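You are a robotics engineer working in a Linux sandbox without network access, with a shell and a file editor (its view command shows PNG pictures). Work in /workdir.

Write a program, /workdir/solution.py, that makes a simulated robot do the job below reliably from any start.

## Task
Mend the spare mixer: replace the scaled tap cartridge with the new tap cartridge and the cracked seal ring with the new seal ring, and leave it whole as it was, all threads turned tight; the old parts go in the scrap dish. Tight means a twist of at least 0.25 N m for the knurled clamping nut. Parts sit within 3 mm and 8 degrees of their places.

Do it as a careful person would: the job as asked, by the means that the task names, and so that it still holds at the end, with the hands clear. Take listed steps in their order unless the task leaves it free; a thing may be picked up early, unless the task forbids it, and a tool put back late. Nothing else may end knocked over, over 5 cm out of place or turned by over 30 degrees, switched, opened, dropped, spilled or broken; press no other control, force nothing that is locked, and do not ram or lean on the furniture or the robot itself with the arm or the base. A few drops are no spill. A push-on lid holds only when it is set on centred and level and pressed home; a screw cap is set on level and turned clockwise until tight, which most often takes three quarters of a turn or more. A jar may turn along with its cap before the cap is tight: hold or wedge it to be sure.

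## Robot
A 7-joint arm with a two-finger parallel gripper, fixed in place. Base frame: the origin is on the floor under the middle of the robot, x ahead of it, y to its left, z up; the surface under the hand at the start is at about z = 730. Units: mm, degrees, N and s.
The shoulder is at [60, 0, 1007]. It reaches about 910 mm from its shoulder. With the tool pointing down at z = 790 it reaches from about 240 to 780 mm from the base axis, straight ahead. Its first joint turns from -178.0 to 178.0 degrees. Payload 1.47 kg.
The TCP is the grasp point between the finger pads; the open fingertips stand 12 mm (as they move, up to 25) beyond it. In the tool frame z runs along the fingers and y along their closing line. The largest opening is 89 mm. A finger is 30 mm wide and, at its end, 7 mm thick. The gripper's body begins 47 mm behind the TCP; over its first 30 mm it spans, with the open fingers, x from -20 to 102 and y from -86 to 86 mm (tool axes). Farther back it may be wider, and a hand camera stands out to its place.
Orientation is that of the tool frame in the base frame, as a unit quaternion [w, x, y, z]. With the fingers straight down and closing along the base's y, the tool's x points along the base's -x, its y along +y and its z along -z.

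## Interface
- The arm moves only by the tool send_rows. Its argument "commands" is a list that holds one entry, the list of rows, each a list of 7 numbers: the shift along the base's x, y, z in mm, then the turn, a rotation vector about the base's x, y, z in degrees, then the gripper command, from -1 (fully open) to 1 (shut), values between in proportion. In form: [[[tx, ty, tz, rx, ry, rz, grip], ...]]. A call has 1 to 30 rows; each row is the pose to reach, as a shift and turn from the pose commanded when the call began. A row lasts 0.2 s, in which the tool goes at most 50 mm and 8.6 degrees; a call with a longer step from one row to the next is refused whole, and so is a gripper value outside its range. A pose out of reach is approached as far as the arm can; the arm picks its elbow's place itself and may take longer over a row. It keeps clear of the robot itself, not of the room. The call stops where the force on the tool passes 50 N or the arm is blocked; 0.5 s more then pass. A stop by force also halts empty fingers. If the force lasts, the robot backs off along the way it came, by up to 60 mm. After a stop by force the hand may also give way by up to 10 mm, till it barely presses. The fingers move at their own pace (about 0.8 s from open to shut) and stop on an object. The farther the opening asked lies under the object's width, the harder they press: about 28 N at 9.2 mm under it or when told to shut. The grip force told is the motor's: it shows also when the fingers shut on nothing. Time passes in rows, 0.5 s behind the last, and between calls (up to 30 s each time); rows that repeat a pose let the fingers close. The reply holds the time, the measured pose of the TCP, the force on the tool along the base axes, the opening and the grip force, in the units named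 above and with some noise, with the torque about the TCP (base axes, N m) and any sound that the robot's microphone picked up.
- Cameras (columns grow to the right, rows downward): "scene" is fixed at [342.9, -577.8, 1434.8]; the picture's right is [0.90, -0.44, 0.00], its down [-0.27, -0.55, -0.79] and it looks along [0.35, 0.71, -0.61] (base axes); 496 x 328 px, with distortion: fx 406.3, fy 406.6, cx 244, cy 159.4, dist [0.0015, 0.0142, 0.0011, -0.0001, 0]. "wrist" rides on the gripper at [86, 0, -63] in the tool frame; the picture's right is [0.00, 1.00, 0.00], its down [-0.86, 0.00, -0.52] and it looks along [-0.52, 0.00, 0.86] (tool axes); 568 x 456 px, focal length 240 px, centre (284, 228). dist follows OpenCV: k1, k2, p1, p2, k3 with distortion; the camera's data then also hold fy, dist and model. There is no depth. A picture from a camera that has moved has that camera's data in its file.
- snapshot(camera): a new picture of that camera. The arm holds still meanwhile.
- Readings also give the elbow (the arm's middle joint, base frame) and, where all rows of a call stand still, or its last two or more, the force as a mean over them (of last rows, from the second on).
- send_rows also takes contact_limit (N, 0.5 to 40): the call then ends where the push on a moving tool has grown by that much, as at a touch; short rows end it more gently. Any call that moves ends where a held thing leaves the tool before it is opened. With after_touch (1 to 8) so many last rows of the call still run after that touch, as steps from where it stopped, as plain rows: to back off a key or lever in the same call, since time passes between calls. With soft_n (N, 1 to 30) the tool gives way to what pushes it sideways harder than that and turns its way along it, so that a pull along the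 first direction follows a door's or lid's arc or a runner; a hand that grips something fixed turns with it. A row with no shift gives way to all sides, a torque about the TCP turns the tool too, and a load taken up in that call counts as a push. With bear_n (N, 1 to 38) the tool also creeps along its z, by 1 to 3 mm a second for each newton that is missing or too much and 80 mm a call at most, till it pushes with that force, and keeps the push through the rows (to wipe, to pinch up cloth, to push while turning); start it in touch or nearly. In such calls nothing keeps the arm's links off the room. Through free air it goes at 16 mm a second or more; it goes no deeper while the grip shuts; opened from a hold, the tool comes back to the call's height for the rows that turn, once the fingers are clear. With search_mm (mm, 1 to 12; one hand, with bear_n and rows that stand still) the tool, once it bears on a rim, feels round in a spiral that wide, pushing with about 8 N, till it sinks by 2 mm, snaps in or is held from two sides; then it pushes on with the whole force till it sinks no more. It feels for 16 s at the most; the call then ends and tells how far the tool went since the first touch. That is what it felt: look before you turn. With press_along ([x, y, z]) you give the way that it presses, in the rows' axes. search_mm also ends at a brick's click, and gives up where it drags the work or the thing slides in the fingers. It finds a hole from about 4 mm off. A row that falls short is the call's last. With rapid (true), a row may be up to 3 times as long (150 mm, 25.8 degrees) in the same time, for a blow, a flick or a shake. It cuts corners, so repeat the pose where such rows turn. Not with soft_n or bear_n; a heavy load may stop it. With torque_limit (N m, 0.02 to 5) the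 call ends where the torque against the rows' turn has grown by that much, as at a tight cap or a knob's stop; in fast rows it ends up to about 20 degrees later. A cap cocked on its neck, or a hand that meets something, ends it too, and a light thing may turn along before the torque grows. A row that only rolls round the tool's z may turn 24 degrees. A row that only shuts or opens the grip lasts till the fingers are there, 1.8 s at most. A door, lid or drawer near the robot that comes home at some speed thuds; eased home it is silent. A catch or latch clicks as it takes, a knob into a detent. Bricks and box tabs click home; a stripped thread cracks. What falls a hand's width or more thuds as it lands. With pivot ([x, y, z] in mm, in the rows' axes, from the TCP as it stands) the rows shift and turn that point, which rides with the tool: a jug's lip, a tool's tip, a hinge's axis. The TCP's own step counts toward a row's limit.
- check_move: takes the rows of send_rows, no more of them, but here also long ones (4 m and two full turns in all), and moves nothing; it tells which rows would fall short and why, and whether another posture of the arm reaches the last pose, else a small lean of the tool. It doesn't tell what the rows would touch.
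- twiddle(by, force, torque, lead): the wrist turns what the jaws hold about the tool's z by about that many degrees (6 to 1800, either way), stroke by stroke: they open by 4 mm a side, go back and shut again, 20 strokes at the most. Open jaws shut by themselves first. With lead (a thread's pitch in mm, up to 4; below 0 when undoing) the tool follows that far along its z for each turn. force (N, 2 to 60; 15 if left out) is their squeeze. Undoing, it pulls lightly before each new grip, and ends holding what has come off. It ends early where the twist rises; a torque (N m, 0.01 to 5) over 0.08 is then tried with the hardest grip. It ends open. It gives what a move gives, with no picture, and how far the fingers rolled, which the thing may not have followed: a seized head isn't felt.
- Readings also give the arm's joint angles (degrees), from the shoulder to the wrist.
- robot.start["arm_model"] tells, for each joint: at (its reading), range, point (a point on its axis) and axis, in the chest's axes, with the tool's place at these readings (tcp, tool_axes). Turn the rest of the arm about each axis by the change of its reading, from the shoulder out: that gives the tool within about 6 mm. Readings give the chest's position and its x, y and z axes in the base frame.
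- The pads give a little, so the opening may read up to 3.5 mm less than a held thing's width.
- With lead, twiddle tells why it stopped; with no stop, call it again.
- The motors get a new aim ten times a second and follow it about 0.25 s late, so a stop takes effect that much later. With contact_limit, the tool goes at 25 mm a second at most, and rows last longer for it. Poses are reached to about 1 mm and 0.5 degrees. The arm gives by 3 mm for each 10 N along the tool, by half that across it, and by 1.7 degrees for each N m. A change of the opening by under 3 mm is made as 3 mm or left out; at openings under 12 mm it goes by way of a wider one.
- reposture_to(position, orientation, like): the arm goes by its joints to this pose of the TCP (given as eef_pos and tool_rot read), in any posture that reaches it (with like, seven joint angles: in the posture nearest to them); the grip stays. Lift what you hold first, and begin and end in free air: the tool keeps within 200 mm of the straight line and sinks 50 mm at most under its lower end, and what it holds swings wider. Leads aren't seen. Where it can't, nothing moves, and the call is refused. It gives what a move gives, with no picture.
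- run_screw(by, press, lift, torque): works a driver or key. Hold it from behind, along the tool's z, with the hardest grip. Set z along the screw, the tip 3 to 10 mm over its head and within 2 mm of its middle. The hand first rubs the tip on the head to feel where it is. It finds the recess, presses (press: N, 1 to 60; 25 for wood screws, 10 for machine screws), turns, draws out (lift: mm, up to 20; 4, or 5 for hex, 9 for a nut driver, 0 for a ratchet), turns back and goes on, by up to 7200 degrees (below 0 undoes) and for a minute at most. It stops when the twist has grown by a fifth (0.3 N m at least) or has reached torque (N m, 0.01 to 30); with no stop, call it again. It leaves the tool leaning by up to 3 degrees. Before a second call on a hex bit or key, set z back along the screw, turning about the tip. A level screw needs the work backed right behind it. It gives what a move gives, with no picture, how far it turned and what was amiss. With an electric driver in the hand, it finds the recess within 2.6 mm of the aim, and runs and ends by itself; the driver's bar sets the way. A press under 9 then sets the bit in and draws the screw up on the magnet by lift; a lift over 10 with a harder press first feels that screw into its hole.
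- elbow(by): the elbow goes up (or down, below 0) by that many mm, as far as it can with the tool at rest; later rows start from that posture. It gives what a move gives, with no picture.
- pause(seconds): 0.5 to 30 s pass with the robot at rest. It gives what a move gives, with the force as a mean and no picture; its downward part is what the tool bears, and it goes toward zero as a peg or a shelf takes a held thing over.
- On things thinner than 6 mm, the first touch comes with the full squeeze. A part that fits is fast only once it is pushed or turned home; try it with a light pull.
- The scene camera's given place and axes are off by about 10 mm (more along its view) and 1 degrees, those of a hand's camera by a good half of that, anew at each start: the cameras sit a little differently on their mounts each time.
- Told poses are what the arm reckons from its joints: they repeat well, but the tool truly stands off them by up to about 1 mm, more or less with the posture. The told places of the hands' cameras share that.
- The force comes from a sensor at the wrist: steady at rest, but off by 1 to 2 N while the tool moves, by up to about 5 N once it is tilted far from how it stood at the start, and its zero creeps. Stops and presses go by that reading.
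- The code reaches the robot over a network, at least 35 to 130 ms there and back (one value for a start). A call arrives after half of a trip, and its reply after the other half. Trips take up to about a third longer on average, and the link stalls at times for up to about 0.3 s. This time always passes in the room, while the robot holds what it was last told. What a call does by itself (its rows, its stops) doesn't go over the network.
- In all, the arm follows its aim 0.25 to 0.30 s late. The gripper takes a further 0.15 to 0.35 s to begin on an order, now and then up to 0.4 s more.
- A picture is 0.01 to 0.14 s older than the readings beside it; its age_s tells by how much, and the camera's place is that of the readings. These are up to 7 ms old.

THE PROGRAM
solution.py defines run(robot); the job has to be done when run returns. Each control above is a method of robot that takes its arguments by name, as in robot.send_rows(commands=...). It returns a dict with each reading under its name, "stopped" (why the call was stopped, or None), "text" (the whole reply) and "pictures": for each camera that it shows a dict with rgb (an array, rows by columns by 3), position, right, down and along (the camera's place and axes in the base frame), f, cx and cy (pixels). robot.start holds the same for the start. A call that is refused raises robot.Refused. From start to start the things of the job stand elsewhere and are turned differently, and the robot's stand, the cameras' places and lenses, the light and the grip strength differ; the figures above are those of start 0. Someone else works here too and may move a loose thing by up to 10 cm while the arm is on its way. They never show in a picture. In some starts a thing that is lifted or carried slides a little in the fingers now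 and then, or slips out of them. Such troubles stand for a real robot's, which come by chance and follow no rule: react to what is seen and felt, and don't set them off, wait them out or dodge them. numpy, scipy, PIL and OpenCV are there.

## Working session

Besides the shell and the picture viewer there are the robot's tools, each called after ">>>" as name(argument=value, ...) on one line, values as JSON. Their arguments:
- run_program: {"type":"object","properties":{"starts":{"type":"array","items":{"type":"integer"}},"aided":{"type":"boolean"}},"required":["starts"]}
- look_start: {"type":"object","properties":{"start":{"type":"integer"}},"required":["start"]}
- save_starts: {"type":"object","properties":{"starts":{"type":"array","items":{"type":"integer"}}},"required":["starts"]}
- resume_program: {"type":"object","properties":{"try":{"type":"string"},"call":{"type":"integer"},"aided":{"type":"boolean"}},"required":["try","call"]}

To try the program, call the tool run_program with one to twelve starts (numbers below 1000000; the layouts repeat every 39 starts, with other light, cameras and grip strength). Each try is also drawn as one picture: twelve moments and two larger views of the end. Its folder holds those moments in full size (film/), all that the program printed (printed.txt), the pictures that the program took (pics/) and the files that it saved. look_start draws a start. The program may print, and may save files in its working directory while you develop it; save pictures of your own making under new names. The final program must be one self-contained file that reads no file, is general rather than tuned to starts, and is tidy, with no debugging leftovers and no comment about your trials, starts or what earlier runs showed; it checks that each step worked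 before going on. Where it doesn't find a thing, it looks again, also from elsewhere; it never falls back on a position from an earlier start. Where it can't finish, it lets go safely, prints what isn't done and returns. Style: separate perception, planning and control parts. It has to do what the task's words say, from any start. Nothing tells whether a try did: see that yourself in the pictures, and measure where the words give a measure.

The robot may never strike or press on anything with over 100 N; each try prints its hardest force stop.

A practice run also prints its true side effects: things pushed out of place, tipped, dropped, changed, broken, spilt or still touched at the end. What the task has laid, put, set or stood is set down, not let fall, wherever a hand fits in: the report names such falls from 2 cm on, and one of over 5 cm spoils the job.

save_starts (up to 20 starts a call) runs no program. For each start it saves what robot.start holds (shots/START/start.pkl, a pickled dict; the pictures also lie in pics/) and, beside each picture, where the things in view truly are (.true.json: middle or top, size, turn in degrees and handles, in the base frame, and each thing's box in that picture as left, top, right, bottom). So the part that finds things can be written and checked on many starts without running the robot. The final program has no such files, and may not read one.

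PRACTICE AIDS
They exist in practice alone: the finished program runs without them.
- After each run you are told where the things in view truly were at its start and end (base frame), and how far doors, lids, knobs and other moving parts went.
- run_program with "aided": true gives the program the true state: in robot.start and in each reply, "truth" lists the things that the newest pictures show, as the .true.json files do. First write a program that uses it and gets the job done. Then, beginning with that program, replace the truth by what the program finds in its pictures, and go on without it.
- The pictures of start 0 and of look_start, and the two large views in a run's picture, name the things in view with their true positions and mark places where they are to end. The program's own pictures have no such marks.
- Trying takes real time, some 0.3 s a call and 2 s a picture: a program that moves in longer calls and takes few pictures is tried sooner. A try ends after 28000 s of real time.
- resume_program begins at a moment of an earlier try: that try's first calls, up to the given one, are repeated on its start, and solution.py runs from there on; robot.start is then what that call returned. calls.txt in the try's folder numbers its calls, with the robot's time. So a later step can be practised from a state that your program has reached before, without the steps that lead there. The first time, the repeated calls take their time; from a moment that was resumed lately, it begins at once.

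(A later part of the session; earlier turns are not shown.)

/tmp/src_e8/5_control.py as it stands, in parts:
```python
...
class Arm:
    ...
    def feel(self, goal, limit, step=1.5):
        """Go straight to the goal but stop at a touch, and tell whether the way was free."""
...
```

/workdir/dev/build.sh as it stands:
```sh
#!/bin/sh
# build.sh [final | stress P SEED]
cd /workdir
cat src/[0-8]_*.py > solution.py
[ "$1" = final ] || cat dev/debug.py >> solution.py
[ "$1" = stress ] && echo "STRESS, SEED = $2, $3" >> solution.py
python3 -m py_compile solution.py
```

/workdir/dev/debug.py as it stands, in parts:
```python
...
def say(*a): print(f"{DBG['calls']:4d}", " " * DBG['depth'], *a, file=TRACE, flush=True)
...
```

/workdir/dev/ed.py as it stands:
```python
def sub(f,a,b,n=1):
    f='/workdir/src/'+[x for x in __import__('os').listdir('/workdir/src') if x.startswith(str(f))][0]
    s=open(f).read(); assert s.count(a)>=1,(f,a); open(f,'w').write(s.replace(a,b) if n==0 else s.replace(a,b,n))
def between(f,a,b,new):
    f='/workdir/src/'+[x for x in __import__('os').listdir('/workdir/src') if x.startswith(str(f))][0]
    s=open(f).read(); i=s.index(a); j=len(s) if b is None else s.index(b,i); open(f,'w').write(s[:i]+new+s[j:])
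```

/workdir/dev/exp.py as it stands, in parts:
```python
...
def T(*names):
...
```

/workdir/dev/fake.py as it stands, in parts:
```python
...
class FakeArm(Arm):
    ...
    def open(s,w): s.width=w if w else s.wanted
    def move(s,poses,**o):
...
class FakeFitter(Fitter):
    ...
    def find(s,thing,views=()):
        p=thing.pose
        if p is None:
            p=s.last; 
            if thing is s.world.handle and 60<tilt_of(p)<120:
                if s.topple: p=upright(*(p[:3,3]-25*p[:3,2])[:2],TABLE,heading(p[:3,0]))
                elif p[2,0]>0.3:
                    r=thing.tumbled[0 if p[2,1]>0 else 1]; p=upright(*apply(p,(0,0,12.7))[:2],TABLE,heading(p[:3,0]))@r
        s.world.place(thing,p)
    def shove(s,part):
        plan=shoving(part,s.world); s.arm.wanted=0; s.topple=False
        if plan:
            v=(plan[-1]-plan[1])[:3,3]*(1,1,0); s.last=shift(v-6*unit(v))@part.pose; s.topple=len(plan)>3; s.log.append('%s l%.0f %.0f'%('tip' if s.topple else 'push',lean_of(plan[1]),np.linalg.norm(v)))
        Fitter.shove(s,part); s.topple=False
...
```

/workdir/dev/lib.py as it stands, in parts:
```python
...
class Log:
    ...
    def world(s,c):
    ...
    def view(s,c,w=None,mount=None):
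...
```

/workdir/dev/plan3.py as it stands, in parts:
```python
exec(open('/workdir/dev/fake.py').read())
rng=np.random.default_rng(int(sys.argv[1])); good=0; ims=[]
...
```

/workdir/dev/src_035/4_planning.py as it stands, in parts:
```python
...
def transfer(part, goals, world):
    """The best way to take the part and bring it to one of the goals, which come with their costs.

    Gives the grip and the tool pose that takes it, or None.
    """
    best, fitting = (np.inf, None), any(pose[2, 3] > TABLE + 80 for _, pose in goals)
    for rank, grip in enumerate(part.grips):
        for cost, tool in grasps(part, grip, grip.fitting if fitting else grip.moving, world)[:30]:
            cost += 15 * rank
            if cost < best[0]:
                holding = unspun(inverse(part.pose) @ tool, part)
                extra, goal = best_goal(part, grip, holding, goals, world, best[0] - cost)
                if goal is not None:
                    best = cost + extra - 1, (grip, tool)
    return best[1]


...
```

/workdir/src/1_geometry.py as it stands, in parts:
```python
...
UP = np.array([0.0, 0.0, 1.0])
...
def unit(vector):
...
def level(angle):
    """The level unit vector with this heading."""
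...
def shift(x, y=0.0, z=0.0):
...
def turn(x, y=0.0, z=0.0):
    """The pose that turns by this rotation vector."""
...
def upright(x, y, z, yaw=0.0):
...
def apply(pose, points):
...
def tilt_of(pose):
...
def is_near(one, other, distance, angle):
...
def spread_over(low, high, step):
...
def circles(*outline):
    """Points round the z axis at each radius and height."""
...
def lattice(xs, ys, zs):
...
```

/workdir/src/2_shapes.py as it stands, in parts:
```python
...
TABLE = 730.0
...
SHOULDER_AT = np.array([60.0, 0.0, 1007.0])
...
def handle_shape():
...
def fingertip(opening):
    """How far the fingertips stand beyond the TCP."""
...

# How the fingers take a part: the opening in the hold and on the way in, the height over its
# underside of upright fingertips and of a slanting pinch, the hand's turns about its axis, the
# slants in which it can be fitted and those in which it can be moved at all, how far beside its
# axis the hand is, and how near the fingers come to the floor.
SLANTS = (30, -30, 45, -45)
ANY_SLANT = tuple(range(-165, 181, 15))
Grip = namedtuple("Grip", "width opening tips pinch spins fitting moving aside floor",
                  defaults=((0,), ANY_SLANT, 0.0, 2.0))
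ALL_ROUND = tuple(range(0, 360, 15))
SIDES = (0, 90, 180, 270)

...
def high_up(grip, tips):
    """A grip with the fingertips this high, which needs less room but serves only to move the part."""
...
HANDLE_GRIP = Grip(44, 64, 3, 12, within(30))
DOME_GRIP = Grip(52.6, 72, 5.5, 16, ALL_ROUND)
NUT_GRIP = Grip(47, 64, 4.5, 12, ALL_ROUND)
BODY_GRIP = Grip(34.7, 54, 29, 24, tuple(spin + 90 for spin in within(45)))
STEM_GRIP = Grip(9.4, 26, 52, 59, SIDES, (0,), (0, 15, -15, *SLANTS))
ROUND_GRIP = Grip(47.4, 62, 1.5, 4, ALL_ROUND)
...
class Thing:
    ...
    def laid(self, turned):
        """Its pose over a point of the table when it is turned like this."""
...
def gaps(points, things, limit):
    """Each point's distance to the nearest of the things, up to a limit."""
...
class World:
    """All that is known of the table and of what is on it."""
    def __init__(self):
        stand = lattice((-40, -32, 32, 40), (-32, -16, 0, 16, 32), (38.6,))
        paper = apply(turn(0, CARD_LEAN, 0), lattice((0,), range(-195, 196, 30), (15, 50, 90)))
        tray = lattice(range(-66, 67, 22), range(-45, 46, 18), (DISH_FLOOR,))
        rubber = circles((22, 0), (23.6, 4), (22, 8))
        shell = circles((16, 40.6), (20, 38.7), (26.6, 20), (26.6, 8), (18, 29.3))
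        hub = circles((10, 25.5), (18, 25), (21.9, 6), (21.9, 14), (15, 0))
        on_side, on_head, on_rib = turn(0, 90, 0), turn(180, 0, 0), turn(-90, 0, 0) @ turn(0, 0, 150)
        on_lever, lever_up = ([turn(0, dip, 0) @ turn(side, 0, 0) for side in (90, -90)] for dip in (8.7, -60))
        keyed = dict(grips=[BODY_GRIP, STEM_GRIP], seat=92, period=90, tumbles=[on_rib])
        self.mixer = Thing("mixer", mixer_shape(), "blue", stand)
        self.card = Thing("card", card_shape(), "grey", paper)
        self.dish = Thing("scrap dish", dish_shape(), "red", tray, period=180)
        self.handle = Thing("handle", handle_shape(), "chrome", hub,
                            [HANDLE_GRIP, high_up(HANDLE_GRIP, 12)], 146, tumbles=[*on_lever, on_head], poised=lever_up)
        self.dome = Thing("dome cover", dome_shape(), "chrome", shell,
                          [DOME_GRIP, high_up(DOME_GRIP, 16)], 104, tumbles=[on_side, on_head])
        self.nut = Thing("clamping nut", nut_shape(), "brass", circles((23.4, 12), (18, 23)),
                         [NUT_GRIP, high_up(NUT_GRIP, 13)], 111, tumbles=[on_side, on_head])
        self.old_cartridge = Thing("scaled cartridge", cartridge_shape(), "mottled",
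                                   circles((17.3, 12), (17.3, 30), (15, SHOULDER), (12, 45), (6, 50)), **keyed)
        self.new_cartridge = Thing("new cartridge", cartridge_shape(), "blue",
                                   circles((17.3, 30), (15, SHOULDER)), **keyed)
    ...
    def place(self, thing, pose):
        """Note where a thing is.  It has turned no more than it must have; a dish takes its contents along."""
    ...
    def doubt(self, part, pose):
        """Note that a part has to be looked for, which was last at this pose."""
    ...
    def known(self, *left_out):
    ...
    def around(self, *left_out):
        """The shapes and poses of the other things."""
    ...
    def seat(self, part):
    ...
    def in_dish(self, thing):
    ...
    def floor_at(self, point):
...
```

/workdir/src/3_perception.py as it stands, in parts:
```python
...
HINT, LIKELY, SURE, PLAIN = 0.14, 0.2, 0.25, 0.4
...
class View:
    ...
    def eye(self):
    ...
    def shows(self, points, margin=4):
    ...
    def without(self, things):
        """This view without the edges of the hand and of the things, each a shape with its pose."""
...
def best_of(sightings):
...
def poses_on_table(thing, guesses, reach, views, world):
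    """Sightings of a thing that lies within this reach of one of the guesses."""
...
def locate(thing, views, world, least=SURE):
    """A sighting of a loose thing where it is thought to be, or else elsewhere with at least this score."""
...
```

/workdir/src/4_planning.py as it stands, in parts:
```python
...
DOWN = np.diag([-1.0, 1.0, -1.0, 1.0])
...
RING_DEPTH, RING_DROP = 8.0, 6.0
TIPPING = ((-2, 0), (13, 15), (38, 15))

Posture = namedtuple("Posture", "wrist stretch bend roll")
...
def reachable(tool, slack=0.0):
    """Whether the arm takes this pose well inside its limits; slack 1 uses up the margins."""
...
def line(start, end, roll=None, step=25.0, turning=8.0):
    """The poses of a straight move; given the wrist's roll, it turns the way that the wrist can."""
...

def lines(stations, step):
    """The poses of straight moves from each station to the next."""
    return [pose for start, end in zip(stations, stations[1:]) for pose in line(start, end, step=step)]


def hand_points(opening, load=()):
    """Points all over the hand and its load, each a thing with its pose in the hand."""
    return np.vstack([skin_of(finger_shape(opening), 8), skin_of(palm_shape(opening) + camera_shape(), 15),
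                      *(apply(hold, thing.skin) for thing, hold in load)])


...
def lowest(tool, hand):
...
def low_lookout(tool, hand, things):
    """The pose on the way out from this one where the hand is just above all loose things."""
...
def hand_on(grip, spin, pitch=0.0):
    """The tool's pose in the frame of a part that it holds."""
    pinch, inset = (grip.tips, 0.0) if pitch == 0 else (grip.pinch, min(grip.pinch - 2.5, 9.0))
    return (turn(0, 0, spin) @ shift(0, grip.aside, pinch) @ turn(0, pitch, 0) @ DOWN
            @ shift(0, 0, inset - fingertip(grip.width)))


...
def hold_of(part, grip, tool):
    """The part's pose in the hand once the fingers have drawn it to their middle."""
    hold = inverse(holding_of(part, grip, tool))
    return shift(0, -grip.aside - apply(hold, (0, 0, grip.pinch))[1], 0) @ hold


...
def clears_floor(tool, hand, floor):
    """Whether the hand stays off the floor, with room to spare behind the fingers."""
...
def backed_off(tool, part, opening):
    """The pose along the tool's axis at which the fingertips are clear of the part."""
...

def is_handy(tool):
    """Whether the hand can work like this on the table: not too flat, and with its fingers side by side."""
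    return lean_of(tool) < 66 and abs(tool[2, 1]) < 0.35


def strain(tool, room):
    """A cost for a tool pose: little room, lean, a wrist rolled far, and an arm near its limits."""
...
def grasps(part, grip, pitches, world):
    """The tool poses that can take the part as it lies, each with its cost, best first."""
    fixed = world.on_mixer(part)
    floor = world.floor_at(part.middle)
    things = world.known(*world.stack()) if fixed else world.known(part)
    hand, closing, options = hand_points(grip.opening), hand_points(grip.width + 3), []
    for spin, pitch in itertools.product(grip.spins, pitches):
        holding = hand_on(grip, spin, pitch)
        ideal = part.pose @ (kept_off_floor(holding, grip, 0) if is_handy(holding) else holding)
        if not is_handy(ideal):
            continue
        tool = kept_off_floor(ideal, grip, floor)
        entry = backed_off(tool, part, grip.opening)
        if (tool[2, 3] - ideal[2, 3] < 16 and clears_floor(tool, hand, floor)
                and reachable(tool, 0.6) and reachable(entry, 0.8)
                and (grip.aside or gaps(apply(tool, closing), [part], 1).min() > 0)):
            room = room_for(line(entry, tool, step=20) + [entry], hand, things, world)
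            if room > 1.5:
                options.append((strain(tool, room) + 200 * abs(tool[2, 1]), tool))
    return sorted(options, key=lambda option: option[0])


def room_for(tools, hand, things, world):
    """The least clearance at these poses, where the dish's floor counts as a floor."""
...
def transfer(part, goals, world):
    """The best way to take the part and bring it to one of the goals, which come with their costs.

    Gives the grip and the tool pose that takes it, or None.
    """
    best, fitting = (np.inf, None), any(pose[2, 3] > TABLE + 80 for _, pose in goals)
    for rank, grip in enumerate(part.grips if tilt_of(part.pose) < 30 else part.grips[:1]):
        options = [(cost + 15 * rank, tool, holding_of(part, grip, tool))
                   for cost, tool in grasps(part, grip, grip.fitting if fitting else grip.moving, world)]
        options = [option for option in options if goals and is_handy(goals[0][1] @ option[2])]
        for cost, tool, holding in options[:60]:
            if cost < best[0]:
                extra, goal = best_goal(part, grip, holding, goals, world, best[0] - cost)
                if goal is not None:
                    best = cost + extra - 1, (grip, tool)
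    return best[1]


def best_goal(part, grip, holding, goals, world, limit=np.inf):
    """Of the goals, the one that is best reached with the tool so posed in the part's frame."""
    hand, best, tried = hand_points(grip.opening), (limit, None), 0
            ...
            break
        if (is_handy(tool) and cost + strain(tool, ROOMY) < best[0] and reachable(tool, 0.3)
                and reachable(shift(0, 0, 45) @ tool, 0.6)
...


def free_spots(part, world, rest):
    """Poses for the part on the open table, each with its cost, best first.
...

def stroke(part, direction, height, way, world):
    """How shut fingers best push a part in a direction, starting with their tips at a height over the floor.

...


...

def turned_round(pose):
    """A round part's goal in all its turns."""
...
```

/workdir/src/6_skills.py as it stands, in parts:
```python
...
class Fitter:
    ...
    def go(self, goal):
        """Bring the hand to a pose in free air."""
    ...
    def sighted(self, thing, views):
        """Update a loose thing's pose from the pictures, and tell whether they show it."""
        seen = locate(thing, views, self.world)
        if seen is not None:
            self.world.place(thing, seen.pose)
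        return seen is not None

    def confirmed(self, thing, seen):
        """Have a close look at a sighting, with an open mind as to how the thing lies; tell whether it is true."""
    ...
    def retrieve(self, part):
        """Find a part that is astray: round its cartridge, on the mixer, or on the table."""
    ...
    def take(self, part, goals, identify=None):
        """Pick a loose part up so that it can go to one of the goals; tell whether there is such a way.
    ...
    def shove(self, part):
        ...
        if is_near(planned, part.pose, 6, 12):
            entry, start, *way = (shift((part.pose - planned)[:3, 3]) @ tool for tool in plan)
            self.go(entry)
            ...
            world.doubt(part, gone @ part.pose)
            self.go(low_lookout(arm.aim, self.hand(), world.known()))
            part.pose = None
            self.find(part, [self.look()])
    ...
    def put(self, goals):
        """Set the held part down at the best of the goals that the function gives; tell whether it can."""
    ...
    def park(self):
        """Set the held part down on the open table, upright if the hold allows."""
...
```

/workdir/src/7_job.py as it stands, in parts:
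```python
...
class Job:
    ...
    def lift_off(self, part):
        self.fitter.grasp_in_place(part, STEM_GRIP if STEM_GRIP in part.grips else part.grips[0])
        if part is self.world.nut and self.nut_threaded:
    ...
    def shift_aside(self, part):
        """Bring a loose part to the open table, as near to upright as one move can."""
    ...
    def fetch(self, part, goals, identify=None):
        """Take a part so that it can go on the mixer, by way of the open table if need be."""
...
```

```bash
cd /workdir && cat > /tmp/e18.py <<'E'
exec(open('/workdir/dev/ed.py').read())
between(2,'# How the fingers take a part:','ALL_ROUND =','''# How the fingers take a part: the opening in the hold and on the way in, the height over its
# underside of upright fingertips and of a slanting pinch, the hand's turns about its axis, the
# slants in which it can be fitted and those in which it can be moved at all, how far beside its
# axis the hand is, how near the fingers come to the floor, how steep their closing line may get,
# and the frame in the part for which all this holds.
SLANTS = (30, -30, 45, -45)
ANY_SLANT = tuple(range(-165, 181, 15))
Grip = namedtuple("Grip", "width opening tips pinch spins fitting moving aside floor askew frame",
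                  defaults=((0,), ANY_SLANT, 0.0, 2.0, 0.35, np.eye(4)))
''')
sub(2,'SIDES, (0,), (0, 15, -15, *SLANTS))','SIDES, (0,), (0,))')
sub(2,'DOME_GRIP = Grip(','''FACE_GRIPS = [Grip(25.2, 42, 26, 35, (0, 180), (), (0, 15, -15, 30, -30), askew=0.85,
                   frame=shift(0, 0, 12.7) @ turn(side, 0, 0) @ shift(0, 0, -21.9)) for side in (90, -90)]
DOME_GRIP = Grip(''')
sub(2,'[HANDLE_GRIP, high_up(HANDLE_GRIP, 12)], 146, tumbles=[*on_lever, on_head], poised=lever_up)','[HANDLE_GRIP, high_up(HANDLE_GRIP, 12), *FACE_GRIPS], 146,\n                            tumbles=[*on_lever, on_head], poised=[turn(42, 0, 0), turn(-42, 0, 0), *lever_up])')
sub(7,'STEM_GRIP if STEM_GRIP in part.grips else part.grips[0])','STEM_GRIP if part.grips[0] is BODY_GRIP else part.grips[0])')
sub(4,'    return (turn(0, 0, spin) @ shift(0, grip.aside, pinch)','    return (grip.frame @ turn(0, 0, spin) @ shift(0, grip.aside, pinch)')
sub(4,'apply(hold, (0, 0, grip.pinch))[1]','apply(hold @ grip.frame, (0, 0, grip.pinch))[1]')
sub(4,'def is_handy(tool):','def is_handy(tool, grip):')
sub(4,'abs(tool[2, 1]) < 0.35','abs(tool[2, 1]) < grip.askew')
sub(4,'is_handy(holding)','is_handy(holding, grip)'); sub(4,'is_handy(ideal)','is_handy(ideal, grip)'); sub(4,'is_handy(goals[0][1] @ option[2])','is_handy(goals[0][1] @ option[2], grip)'); sub(4,'is_handy(tool) and','is_handy(tool, grip) and')
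sub(4,'enumerate(part.grips if tilt_of(part.pose) < 30 else part.grips[:1])','enumerate(part.grips)')
between(4,'def stroke(','def turned_round','''def stroke(part, direction, length, world):
    """How shut fingers best push a part so far in a direction.

    Gives the tool's poses: to come in, behind the part, and at the end; or None.
    """
    hand, tips = hand_points(0), lattice((-15, 0, 15), (-7, 7), (fingertip(0),))
    point, ahead, things = apply(part.pose, (0, 0, part.grips[0].pinch)), level(direction), world.known(part)
    leans = [0 * UP, *(angle * level(direction + side) for angle in (25, 50) for side in range(0, 360, 45))]
    floor, options = world.floor_at(point), []
    for yaw, lean in itertools.product(SIDES, leans):
        tool = turn(lean) @ turn(0, 0, direction + yaw) @ DOWN
        tool = shift(point - apply(tool, (0, 0, fingertip(0)))) @ tool
        tool = shift(0, 0, floor + max(3.0, 0.4 * (point[2] - floor)) - lowest(tool, tips)) @ tool
        if not (reachable(tool, 1.0) and clears_floor(tool, hand, floor)):
            continue
        while gaps(apply(tool, hand), [part], 9).min() < 6:
            tool = shift(-2 * ahead) @ tool
        entry, end = backed_off(tool, part, 0), shift((6 + length) * ahead) @ tool
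        tools = [tool, *line(tool, entry, step=15), *line(tool, end, step=15)]
        if room_for([tool], hand, things, world) > 1.5 and all(reachable(pose, 0.7) for pose in tools):
            room = room_for(tools, hand, things, world)
            cost = strain(tool, room) + 10 * (yaw % 180 == 0) + 2 * gaps(apply(tool, tips), [part], 50).min()
            options += [(cost, len(options), (entry, tool, end))] * int(room > 1.5)
    return min(options)[2] if options else None


def shoving(part, world):
    """The stroke that best brings a part out into the open; None if there is none."""
    things, points, moves = world.known(part), part.points[::2] + 6 * UP * world.in_dish(part), []
    for direction, length in itertools.product(range(0, 360, 15), (30, 60, 100, 150)):
        rooms = [gaps(points + way * level(direction), things, 50).min() for way in spread_over(0, length, 8)]
        end = part.middle + length * level(direction)
        if min(rooms) > min(rooms[0], 2) - 2:
            awkward = max(0.0, abs(np.linalg.norm((end - SHOULDER_AT)[:2]) - 460) - 120)
            cost = 0.1 * length + 0.3 * awkward - rooms[-1] - 0.3 * gaps(end[None] + 90 * UP, things, 100)[0]
            moves.append((cost, direction, length))
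    return next(filter(None, (stroke(part, *move[1:], world) for move in sorted(moves))), None)


''')
sub(4,'TIPPING = ((-2, 0), (13, 15), (38, 15))\n','')
between(4,'def lines(stations','def hand_points','')
between(6,'            entry, start, *way = (shift','            self.go(low_lookout(arm.aim, self.hand(), world.known()))\n            part.pose = None','''            entry, start, end = (shift((part.pose - planned)[:3, 3]) @ tool for tool in plan)
            self.go(entry)
            if arm.feel(start, 4, 3.0):
                arm.feel(end, 8, 3.0)
            gone = shift((arm.tool - start)[:3, 3] * (1, 1, 0))
            arm.feel(shift(-6 * unit((end - start)[:3, 3])) @ gone @ entry, 10, 4.0)
            world.doubt(part, gone @ part.pose)
''')
E
python3 /tmp/e18.py; python3 - <<'E'
s=open('/workdir/dev/fake.py').read()
s=s.replace("if thing is s.world.handle and 60<tilt_of(p)<120:\n                if s.topple:","if thing is s.world.handle and 30<tilt_of(p)<120:\n                if tilt_of(p)<60:").replace("s.topple=len(plan)>3","s.topple=False")
open('/workdir/dev/fake.py','w').write(s)
E
cat > /tmp/x1.py <<'E'
def exp(job,f,arm,world):
    h=world.handle; h.pose=None; h.last_place=np.array([430,40,800.]); world.astray.add(h)
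    f.grip=HANDLE_GRIP; arm.open(64)
    job.fetch(h,[(0.0,world.seat(h))]); T('handle')
    f.park()
    # turn it on its head for a test: tilt it 125 degrees with the lever up and let it fall on
    rest=h.laid(turn(0,-128,0))
    for i in range(2):
        if f.take(h,free_spots(h,world,rest)): f.put(lambda: free_spots(h,world,rest))
        else: say('no way'); break
        T('handle')
        job.fetch(h,[(0.0,world.seat(h))]); T('handle'); f.park()
E
python3 dev/exp.py 044_start8 31 /tmp/x1.py; timeout 400 python3 dev/plan3.py 3 12 handle | cut -c1-200
```

```text
31 handle [326. 174.] t90@-88 gap 45 r318: l9>48 t42 (482,262) | l0 OK 1s
 1 handle [491. -40.] t90@-163 gap 52 r432: l9>48 t42 (469,-25) | l0 OK 1s
12 handle [739.  44.] t90@-93 gap 7 r681: push l25 36 | l9 FAIL there is no free way for the hand 4s
 2 handle [685. 310.] t180@-16 gap 60 r698: l60>30 t90 (422,97) | l9>48 t42 (390,49) | l0 OK 2s
18 handle [720.  92.] t90@-50 gap 22 r667: l6>50 t42 (465,49) | l0 OK 1s
 9 handle [310. 288.] t90@126 gap 99 r382: l6>50 t42 (469,200) | l0 OK 1s
15 handle [575.  61.] t180@40 gap 41 r519: push l0 36 | l60>30 t90 (522,47) | l6>50 t42 (515,24) | l0 OK 6s
14 handle [552. 153.] t90@149 gap 4 r515: l6>50 t42 (490,-1) | l0 OK 1s
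 9 handle [757. 308.] t180@-68 gap 40 r762: push l25 36 | push l25 36 | push l50 156 | l30>60 t90 (484,244) | l6>50 t42 (486,216) | l0 OK 9s
38 handle [579. 326.] t90@-89 gap 11 r613: l6>50 t42 (540,167) | l0 OK 1s
10 handle [588. 282.] t90@110 gap 13 r598: l9>48 t42 (565,99) | l0 OK 1s
 2 handle [389. 264.] t90@43 gap 48 r422: l6>50 t42 (419,100) | l0 OK 1s
11 of 12
```

>>> resume_program(try="044_start8", call=31, aided=true)

```text
start 8: the program ran to its end; ended at 188 s after 40 calls; force stops 0; side effects: none; picture: runs/048_start8/film.png
truly, at the start (base frame, mm): new tap cartridge middle [746.0, 312.0, 764.0], turned -19.0 degrees; new seal ring middle [412.0, 171.0, 734.0], turned 35.0 degrees; dome cover middle [615.0, 108.0, 854.0], turned -90.0 degrees; tap handle middle [615.0, 69.0, 889.0], turned -90.0 degrees; scrap dish top [549.0, -189.0, 734.0], turned -65.0 degrees
truly, at the end (base frame, mm): new seal ring middle [412.0, 171.0, 734.0], turned 35.0 degrees; dome cover middle [615.0, 108.0, 854.0], turned -90.0 degrees; tap handle middle [426.0, 58.0, 743.0], turned 180.0 degrees; scaled tap cartridge middle [614.0, 108.0, 856.0], turned -90.0 degrees; scrap dish top [549.0, -189.0, 734.0], turned -65.0 degrees; scrap dish middle [549.0, -189.0, 744.0], turned -65.0 degrees; tap leaflet middle [820.0, 4.0, 863.0], turned -101.0 degrees
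```

```bash
cd /workdir && grep -vE "take handle|transfer None|grasp h|put$|touch$" runs/048_start8/trace.txt | head -50 | cut -c1-170
```

```text
   3   locate handle [3] 0.26/0.33/0.28/0.26 [420.7  44.1 746. ] yaw -156 tilt 90 | err [-0.3  0.1 -1. ] truth yaw -156 tilt 90 3.5s
   9    confirmed True 0.23/0.28/0.24/0.16 [420.7  43.9 746. ] yaw -156 tilt 90 | err [-0.3 -0.1 -1. ] truth yaw -156 tilt 90
   9  shift_aside handle
   9    transfer w 25.2 lean 6 roll -13 0.1s
  12     locate handle [12] 0.51 [421.1  44.  746. ] yaw -155 tilt 90 | err [ 0.1  0.  -1. ] truth yaw -156 tilt 90 0.2s
  15     held w 26.0 [455.8  59.8 780.5] lean 6 j7 -10/-14
  18    hold kept 0.37 [405.3  52.5 833.7] yaw 150 tilt 42 | err [ 0.3  0.5 -0.3] truth yaw 150 tilt 42
  24     locate handle [24] 0.60/0.14/0.24/0.27 [396.9  41.9 743. ] yaw 151 tilt 0 | err [-1.1  0.9  0. ] truth yaw 151 tilt 0 5.8s
  24   transfer w 44 lean 0 roll 33 0.0s
  27    locate handle [27] 0.59 [396.9  40.7 743. ] yaw 151 tilt 0 | err [-1.1 -0.3  0. ] truth yaw 151 tilt 0 0.3s
  30    held w 44.0 [431.1  22.5 757.1] lean 0 j7 36/31
  32    tcp [430.8  22.5 769.3] w 44.0 F [-0.4  0.4 -0.9] [('tap', [398.0, 41.0, 755.0], 151.0, 0)]
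  34   hold kept 0.35 [425.4  58.  822.6] yaw -180 tilt 0 | err [-0.6 -0.  -0.4] truth yaw 180 tilt 0
  40    locate handle [40] 0.52 [425.8  58.2 743. ] yaw 179 tilt 0 | err [-0.2  0.2 -0. ] truth yaw 180 tilt 0 0.3s
  40  no way
  40  cpu 33 s, mem 182 MB
```

```bash
cd /workdir && cat > /tmp/v10.py <<'E'
exec(open('/workdir/dev/lib.py').read())
cases=[]
for r,cs in (('047_start8',(3,5,7,9,13,15,17,24,26)),('044_start8',(31,33,45,48,66,320,335)),('048_start8',(3,12,24,27,40)),('040_start61',(29,215,237,241)),('041_start65',(29,))):
    L=Log(r)
    for c in cs:
        c=min(L.E,key=lambda k:abs(k-c)); w=L.world(c); v=L.view(c,w); tr=v.truth.get('tap handle')
        if tr and tr['centre'][2]<770 and v.shows(np.array(tr['centre'],float),40): cases.append((w,v,np.array(tr['centre'],float),0 if tr['tilt']<45 else 1,tr['yaw']))
def run(tag,mod):
    rows=[]
    for w,v,C,k,yaw in cases:
        t=w.handle; t.pose=None; t.shape=handle_shape(); mod(t); out=[]; v2=v.without(w.around(t))
        for rest in (t.standing,*t.tumbled):
            out.append(best_of(poses_on_table(t,[upright(C[0]+6,C[1]-5,TABLE,yaw+y)@shift(-apply(rest,t.centre)*(1,1,0))@rest for y in (-17,-5,7)],22,[v2],w)))
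        sc=np.array([o.score for o in out]); rows.append((k,sc[k],sc[k]-np.delete(sc,k).max(),np.linalg.norm(apply(out[k].pose,t.centre)-C)))
    a=np.array(rows)
    for k in (0,1): b=a[a[:,0]==k]; print(tag,k,len(b),'score',np.percentile(b[:,1],(0,50)),'margin',np.percentile(b[:,2],(0,25,50)),'bad',(b[:,3]>3).sum(),flush=True)
def top(t): t.shape[1].shown=("top",)
def double(t): t.shape=t.shape+[t.shape[0],*t.shape[2:]]
def face(t): t.face=circles((10,25.5),(21.9,4),(21.9,10),(21.9,16),(21.9,21),(15,0))
def noface(t): t.face=()
oldface=World().handle.face
run('now',lambda t:None); run('top',top); run('double',double); run('face',face); run('noface',noface); run('noface double',lambda t:(noface(t),double(t)))
E
python3 /tmp/v10.py
```

```text
now 0 8 score [0.22 0.53] margin [0.03 0.15 0.18] bad 0
now 1 18 score [0.18 0.32] margin [-0.07  0.03  0.05] bad 5
top 0 8 score [0.21 0.52] margin [0.03 0.15 0.2 ] bad 0
top 1 18 score [0.15 0.3 ] margin [-0.08  0.05  0.06] bad 2
double 0 8 score [0.22 0.54] margin [0.   0.18 0.21] bad 1
double 1 18 score [0.16 0.31] margin [-0.04  0.07  0.1 ] bad 3
face 0 8 score [0.27 0.44] margin [0.01 0.08 0.14] bad 1
face 1 18 score [0.28 0.45] margin [0.06 0.15 0.2 ] bad 1
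noface 0 8 score [0.26 0.53] margin [0.07 0.15 0.18] bad 1
noface 1 18 score [0.28 0.45] margin [0.06 0.17 0.2 ] bad 1
noface double 0 8 score [0.26 0.54] margin [0.04 0.18 0.21] bad 1
noface double 1 18 score [0.3  0.43] margin [0.1  0.18 0.22] bad 0
```

```bash
cd /workdir && sed -i "s/^run('now'.*/run('noface top',lambda t:(noface(t),top(t)))/" /tmp/v10.py && python3 /tmp/v10.py; python3 - <<'E'
exec(open('/workdir/dev/ed.py').read())
sub(2,'"chrome", hub,\n','"chrome", (),\n')
sub(2,'        hub = circles((10, 25.5), (18, 25), (21.9, 6), (21.9, 14), (15, 0))\n','')
E
(N=14 python3 dev/bench3.py handle 044 047 037 036 040 041 > tmp/b1.txt & N=8 python3 dev/bench3.py "dome cover" 043 044 037 036 040 > tmp/b2.txt; wait); cat tmp/b1.txt tmp/b2.txt
```

```text
noface top 0 8 score [0.23 0.52] margin [0.07 0.15 0.2 ] bad 1
noface top 1 18 score [0.27 0.41] margin [0.04 0.13 0.2 ] bad 2
handle 0 true [0.44 0.45 0.5  0.51 0.51 0.54 0.57 0.59 0.62 0.63 0.63 0.67 0.71 0.72] 
   false [0.   0.   0.   0.06 0.09 0.16 0.17 0.18 0.19 0.23 0.23 0.24 0.26 0.33]
    [('4_start7:361', 0.44), ('7_start8:35', 0.45)] [('0_start58:174', 0.33, ([795.0, -354.0], 90)), ('4_start7:361', 0.26, ([637.0, 131.0], 180))] 99s
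handle 90 true [0.28 0.4  0.45 0.47] 
   false [0.   0.15 0.18 0.25]
    [('4_start8:33', 0.28), ('7_start8:15', 0.4)] [('4_start8:66', 0.25, ([608.0, -165.0], 90)), ('7_start8:15', 0.18, ([587.0, 99.0], 90))] 120s
dome cover 0 true [0.42 0.43 0.46 0.47 0.49 0.5  0.53 0.54] 
   false [0.06 0.09 0.09 0.1  0.11 0.13 0.2  0.29]
    [('0_start55:154', 0.42), ('4_start1:162', 0.43)] [('4_start1:162', 0.29, ([615.0, -62.0], 90)), ('7_start3:215', 0.2, ([662.0, 12.0], 90))] 26s
dome cover 90 true [0.41 0.45 0.52 0.53 0.57 0.57 0.59 0.61] 
   false [0.13 0.13 0.15 0.17 0.17 0.19 0.37 0.38]
    [('3_start49:333', 0.41), ('3_start49:608', 0.45)] [('3_start49:266', 0.38, ([277.0, 254.0], 90)), ('3_start49:543', 0.37, ([278.0, 252.0], 90))] 57s
dome cover 180 true [0.53 0.56 0.59 0.62] 
   false [0.1  0.11 0.11 0.13]
    [('3_start49:42', 0.53), ('3_start49:46', 0.56)] [('3_start49:254', 0.13, ([698.0, 146.0], 0)), ('3_start49:46', 0.11, ([690.0, 138.0], 0))] 69s
```

```bash
cd /workdir && python3 - <<'E'
exec(open('/workdir/dev/ed.py').read())
sub(6,'''        seen = locate(thing, views, self.world)
        if seen is not None:
            self.world.place(thing, seen.pose)
        return seen is not None
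''','''        seen = locate(thing, views, self.world)
        if seen is None or seen.score < PLAIN and (thing.pose is None or not is_near(seen.pose, thing.pose, 15, 60)):
            return self.confirmed(thing, seen)
        self.world.place(thing, seen.pose)
        return True
''')
E
cat > /tmp/x1.py <<'E'
def exp(job,f,arm,world):
    h=world.handle; h.pose=None; h.last_place=np.array([430,40,800.]); world.astray.add(h)
    f.grip=HANDLE_GRIP; arm.open(64)
    job.fetch(h,[(0.0,world.seat(h))]); T('handle')
    f.park()
    rest=h.laid(turn(0,-120,0))
    for i in range(2):
        if f.take(h,free_spots(h,world,rest)): f.put(lambda: free_spots(h,world,rest))
        else: say('no way'); break
        T('handle')
        job.fetch(h,[(0.0,world.seat(h))]); T('handle'); f.park()
E
python3 dev/exp.py 044_start8 31 /tmp/x1.py
```

```text
(no output)
```

>>> resume_program(try="044_start8", call=31, aided=true)

```text
start 8: the program ran to its end; ended at 185 s after 44 calls; force stops 0; side effects: none; picture: runs/049_start8/film.png
truly, at the start (base frame, mm): new tap cartridge middle [746.0, 312.0, 764.0], turned -19.0 degrees; new seal ring middle [412.0, 171.0, 734.0], turned 35.0 degrees; dome cover middle [615.0, 108.0, 854.0], turned -90.0 degrees; tap handle middle [615.0, 69.0, 889.0], turned -90.0 degrees; scrap dish top [549.0, -189.0, 734.0], turned -65.0 degrees
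truly, at the end (base frame, mm): new seal ring middle [412.0, 171.0, 734.0], turned 35.0 degrees; dome cover middle [615.0, 108.0, 854.0], turned -90.0 degrees; tap handle middle [426.0, 58.0, 743.0], turned 180.0 degrees; scaled tap cartridge middle [614.0, 108.0, 856.0], turned -90.0 degrees; scrap dish top [549.0, -189.0, 734.0], turned -65.0 degrees; scrap dish middle [549.0, -189.0, 744.0], turned -65.0 degrees; tap leaflet middle [820.0, 4.0, 863.0], turned -101.0 degrees
```

```bash
cd /workdir && grep -vE "take handle|transfer None|grasp h|put$|touch$" runs/049_start8/trace.txt | tail -n +14 | head -50 | cut -c1-170
```

```text
  44    locate handle [44] 0.56 [425.8  57.8 743. ] yaw 179 tilt 0 | err [-0.2 -0.2 -0. ] truth yaw 180 tilt 0 0.2s
  44  no way
  44  cpu 24 s, mem 182 MB
```

```bash
cd /workdir && cat > /tmp/x1.py <<'E'
def exp(job,f,arm,world):
    h=world.handle; h.pose=None; h.last_place=np.array([430,40,800.]); world.astray.add(h)
    f.grip=HANDLE_GRIP; arm.open(64); f.retrieve(h)
    for i in range(2):
        for s in (138,-138):
            rest=h.laid(turn(s,0,0))
            if f.take(h,free_spots(h,world,rest)): f.put(lambda: free_spots(h,world,rest)); break
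        else: say('no way'); break
        T('handle')
        if i==0: job.shift_aside(h); T('handle')
    job.fetch(h,[(0.0,world.seat(h))]); T('handle'); f.park()
E
python3 dev/exp.py 044_start8 31 /tmp/x1.py
```

```text
(no output)
```

>>> resume_program(try="044_start8", call=31, aided=true)

```text
start 8: the program ran to its end; ended at 343 s after 107 calls; force stops 0; side effects: none; picture: runs/050_start8/film.png
truly, at the start (base frame, mm): new tap cartridge middle [746.0, 312.0, 764.0], turned -19.0 degrees; new seal ring middle [412.0, 171.0, 734.0], turned 35.0 degrees; dome cover middle [615.0, 108.0, 854.0], turned -90.0 degrees; tap handle middle [615.0, 69.0, 889.0], turned -90.0 degrees; scrap dish top [549.0, -189.0, 734.0], turned -65.0 degrees
truly, at the end (base frame, mm): new seal ring middle [412.0, 171.0, 734.0], turned 35.0 degrees; dome cover middle [615.0, 108.0, 854.0], turned -90.0 degrees; tap handle middle [485.0, 24.0, 743.0], turned -61.0 degrees; scaled tap cartridge middle [614.0, 108.0, 856.0], turned -90.0 degrees; scrap dish top [549.0, -189.0, 734.0], turned -65.0 degrees; scrap dish middle [549.0, -189.0, 744.0], turned -65.0 degrees; tap leaflet middle [820.0, 4.0, 863.0], turned -101.0 degrees
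```

```bash
cd /workdir && grep -vE "take handle|transfer None|grasp h|put$|touch$|tcp" runs/050_start8/trace.txt | tail -n +3 | head -50 | cut -c1-150
```

```text
   9   transfer w 25.2 lean 6 roll -13 0.1s
  12    locate handle [12] 0.44 [421.1  43.8 746. ] yaw -155 tilt 90 | err [ 0.1 -0.2 -1. ] truth yaw -156 tilt 90 0.2s
  15    held w 26.0 [455.6  59.6 779.8] lean 6 j7 -9/-13
  19   hold kept 0.37 [497.5  13.5 833. ] yaw -30 tilt 138 | err [-0.5  0.5 -1. ] truth yaw -31 tilt 138
  25    locate handle [25] 0.27/0.22/0.28/0.53 [490.6   3.7 743. ] yaw -32 tilt 180 | err [-0.4  0.7 -0. ] truth yaw -33 tilt 180 5.9s
  26  shift_aside handle
  26    transfer w 44 lean 30 roll 31 0.3s
  30     locate handle [30] 0.51 [490.8   3.1 743. ] yaw -33 tilt 180 | err [-0.2  0.1 -0. ] truth yaw -33 tilt 180 0.2s
  33     held w 43.6 [458.6  22.9 760.1] lean 30 j7 33/31
  36    hold kept 0.36 [480.4 292.6 867.4] yaw 30 tilt 90 | err [-0.6 -0.4 -0.6] truth yaw 30 tilt 90
  42     locate handle [42] 0.32/0.63/0.28/0.28 [497.7 322.2 746. ] yaw 55 tilt 90 | err [-1.3 -0.8 -1. ] truth yaw 55 tilt 90 5.7s
  43   transfer w 25.2 lean 6 roll -24 0.1s
  47    locate handle [47] 0.40 [498.4 322.3 746. ] yaw 55 tilt 90 | err [-0.6 -0.7 -1. ] truth yaw 55 tilt 90 0.2s
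  50    held w 26.0 [476.2 291.6 780.5] lean 6 j7 2/-25
  53   hold kept 0.39 [497.5  13.8 834. ] yaw -30 tilt 138 | err [-0.5 -0.2  0. ] truth yaw -30 tilt 138
  59    locate handle [59] -1.00/0.46/0.28/0.67 [490.9   2.5 743. ] yaw -33 tilt 180 | err [-1.1  0.5 -0. ] truth yaw -33 tilt 180 4.9s
  60  shift_aside handle
  60    transfer w 44 lean 30 roll 31 0.3s
  63     locate handle [63] 0.53 [491.2   2.5 743. ] yaw -33 tilt 180 | err [-0.8  0.5 -0. ] truth yaw -33 tilt 180 0.2s
  66     held w 43.6 [459.5  22.2 760.2] lean 30 j7 40/31
  69    hold kept 0.39 [480.6 292.7 867.3] yaw 30 tilt 90 | err [-0.4 -0.3  0.3] truth yaw 30 tilt 90
  75     locate handle [75] 0.29/0.59/0.31/0.29 [497.  324.2 746. ] yaw 56 tilt 90 | err [ 0.  -0.8 -1. ] truth yaw 56 tilt 90 5.2s
  75  shift_aside handle
  75    transfer w 25.2 lean 6 roll -25 0.1s
  79     locate handle [79] 0.48 [497.  323.9 746. ] yaw 56 tilt 90 | err [ 0.  -1.1 -1. ] truth yaw 56 tilt 90 0.2s
  82     held w 26.0 [475.2 293.2 780.4] lean 6 j7 18/-26
  85    hold kept 0.38 [472.6  13.4 833.6] yaw -30 tilt 42 | err [-1.4 -0.6 -0.4] truth yaw -29 tilt 42
  91     locate handle [91] 0.55/0.27/0.33/0.41 [478.8  24.2 743. ] yaw -34 tilt 0 | err [-1.2  0.2 -0. ] truth yaw -34 tilt 0 2.7s
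  91   transfer w 44 lean 0 roll 10 0.0s
  94    locate handle [94] 0.44 [479.7  24.9 743. ] yaw -33 tilt 0 | err [-0.3  0.9 -0. ] truth yaw -34 tilt 0 0.2s
  97    held w 43.6 [447.8  46.  756.9] lean 0 j7 29/10
 101   hold kept 0.32 [483.9  24.8 823. ] yaw -60 tilt 0 | err [-0.1  0.8  0. ] truth yaw -60 tilt 0
 107    locate handle [107] 0.49 [483.4  23.7 743. ] yaw -61 tilt 0 | err [-1.6 -0.3 -0. ] truth yaw -61 tilt 0 0.3s
 107  cpu 48 s, mem 185 MB
```

```bash
cd /workdir; ls; wc -l src/*; cat dev/build.sh; ls runs 2>/dev/null | tail -5
```

```text
__pycache__
dev
pics
runs
shots
solution.py
src
start0
tmp
    19 src/0_head.py
   244 src/1_geometry.py
   346 src/2_shapes.py
   477 src/3_perception.py
   443 src/4_planning.py
   112 src/5_control.py
   445 src/6_skills.py
   309 src/7_job.py
  2395 total
#!/bin/sh
# build.sh [final | stress P SEED]
cd /workdir
cat src/[0-8]_*.py > solution.py
[ "$1" = final ] || cat dev/debug.py >> solution.py
[ "$1" = stress ] && echo "STRESS, SEED = $2, $3" >> solution.py
python3 -m py_compile solution.py
046_start8
047_start8
048_start8
049_start8
050_start8
```

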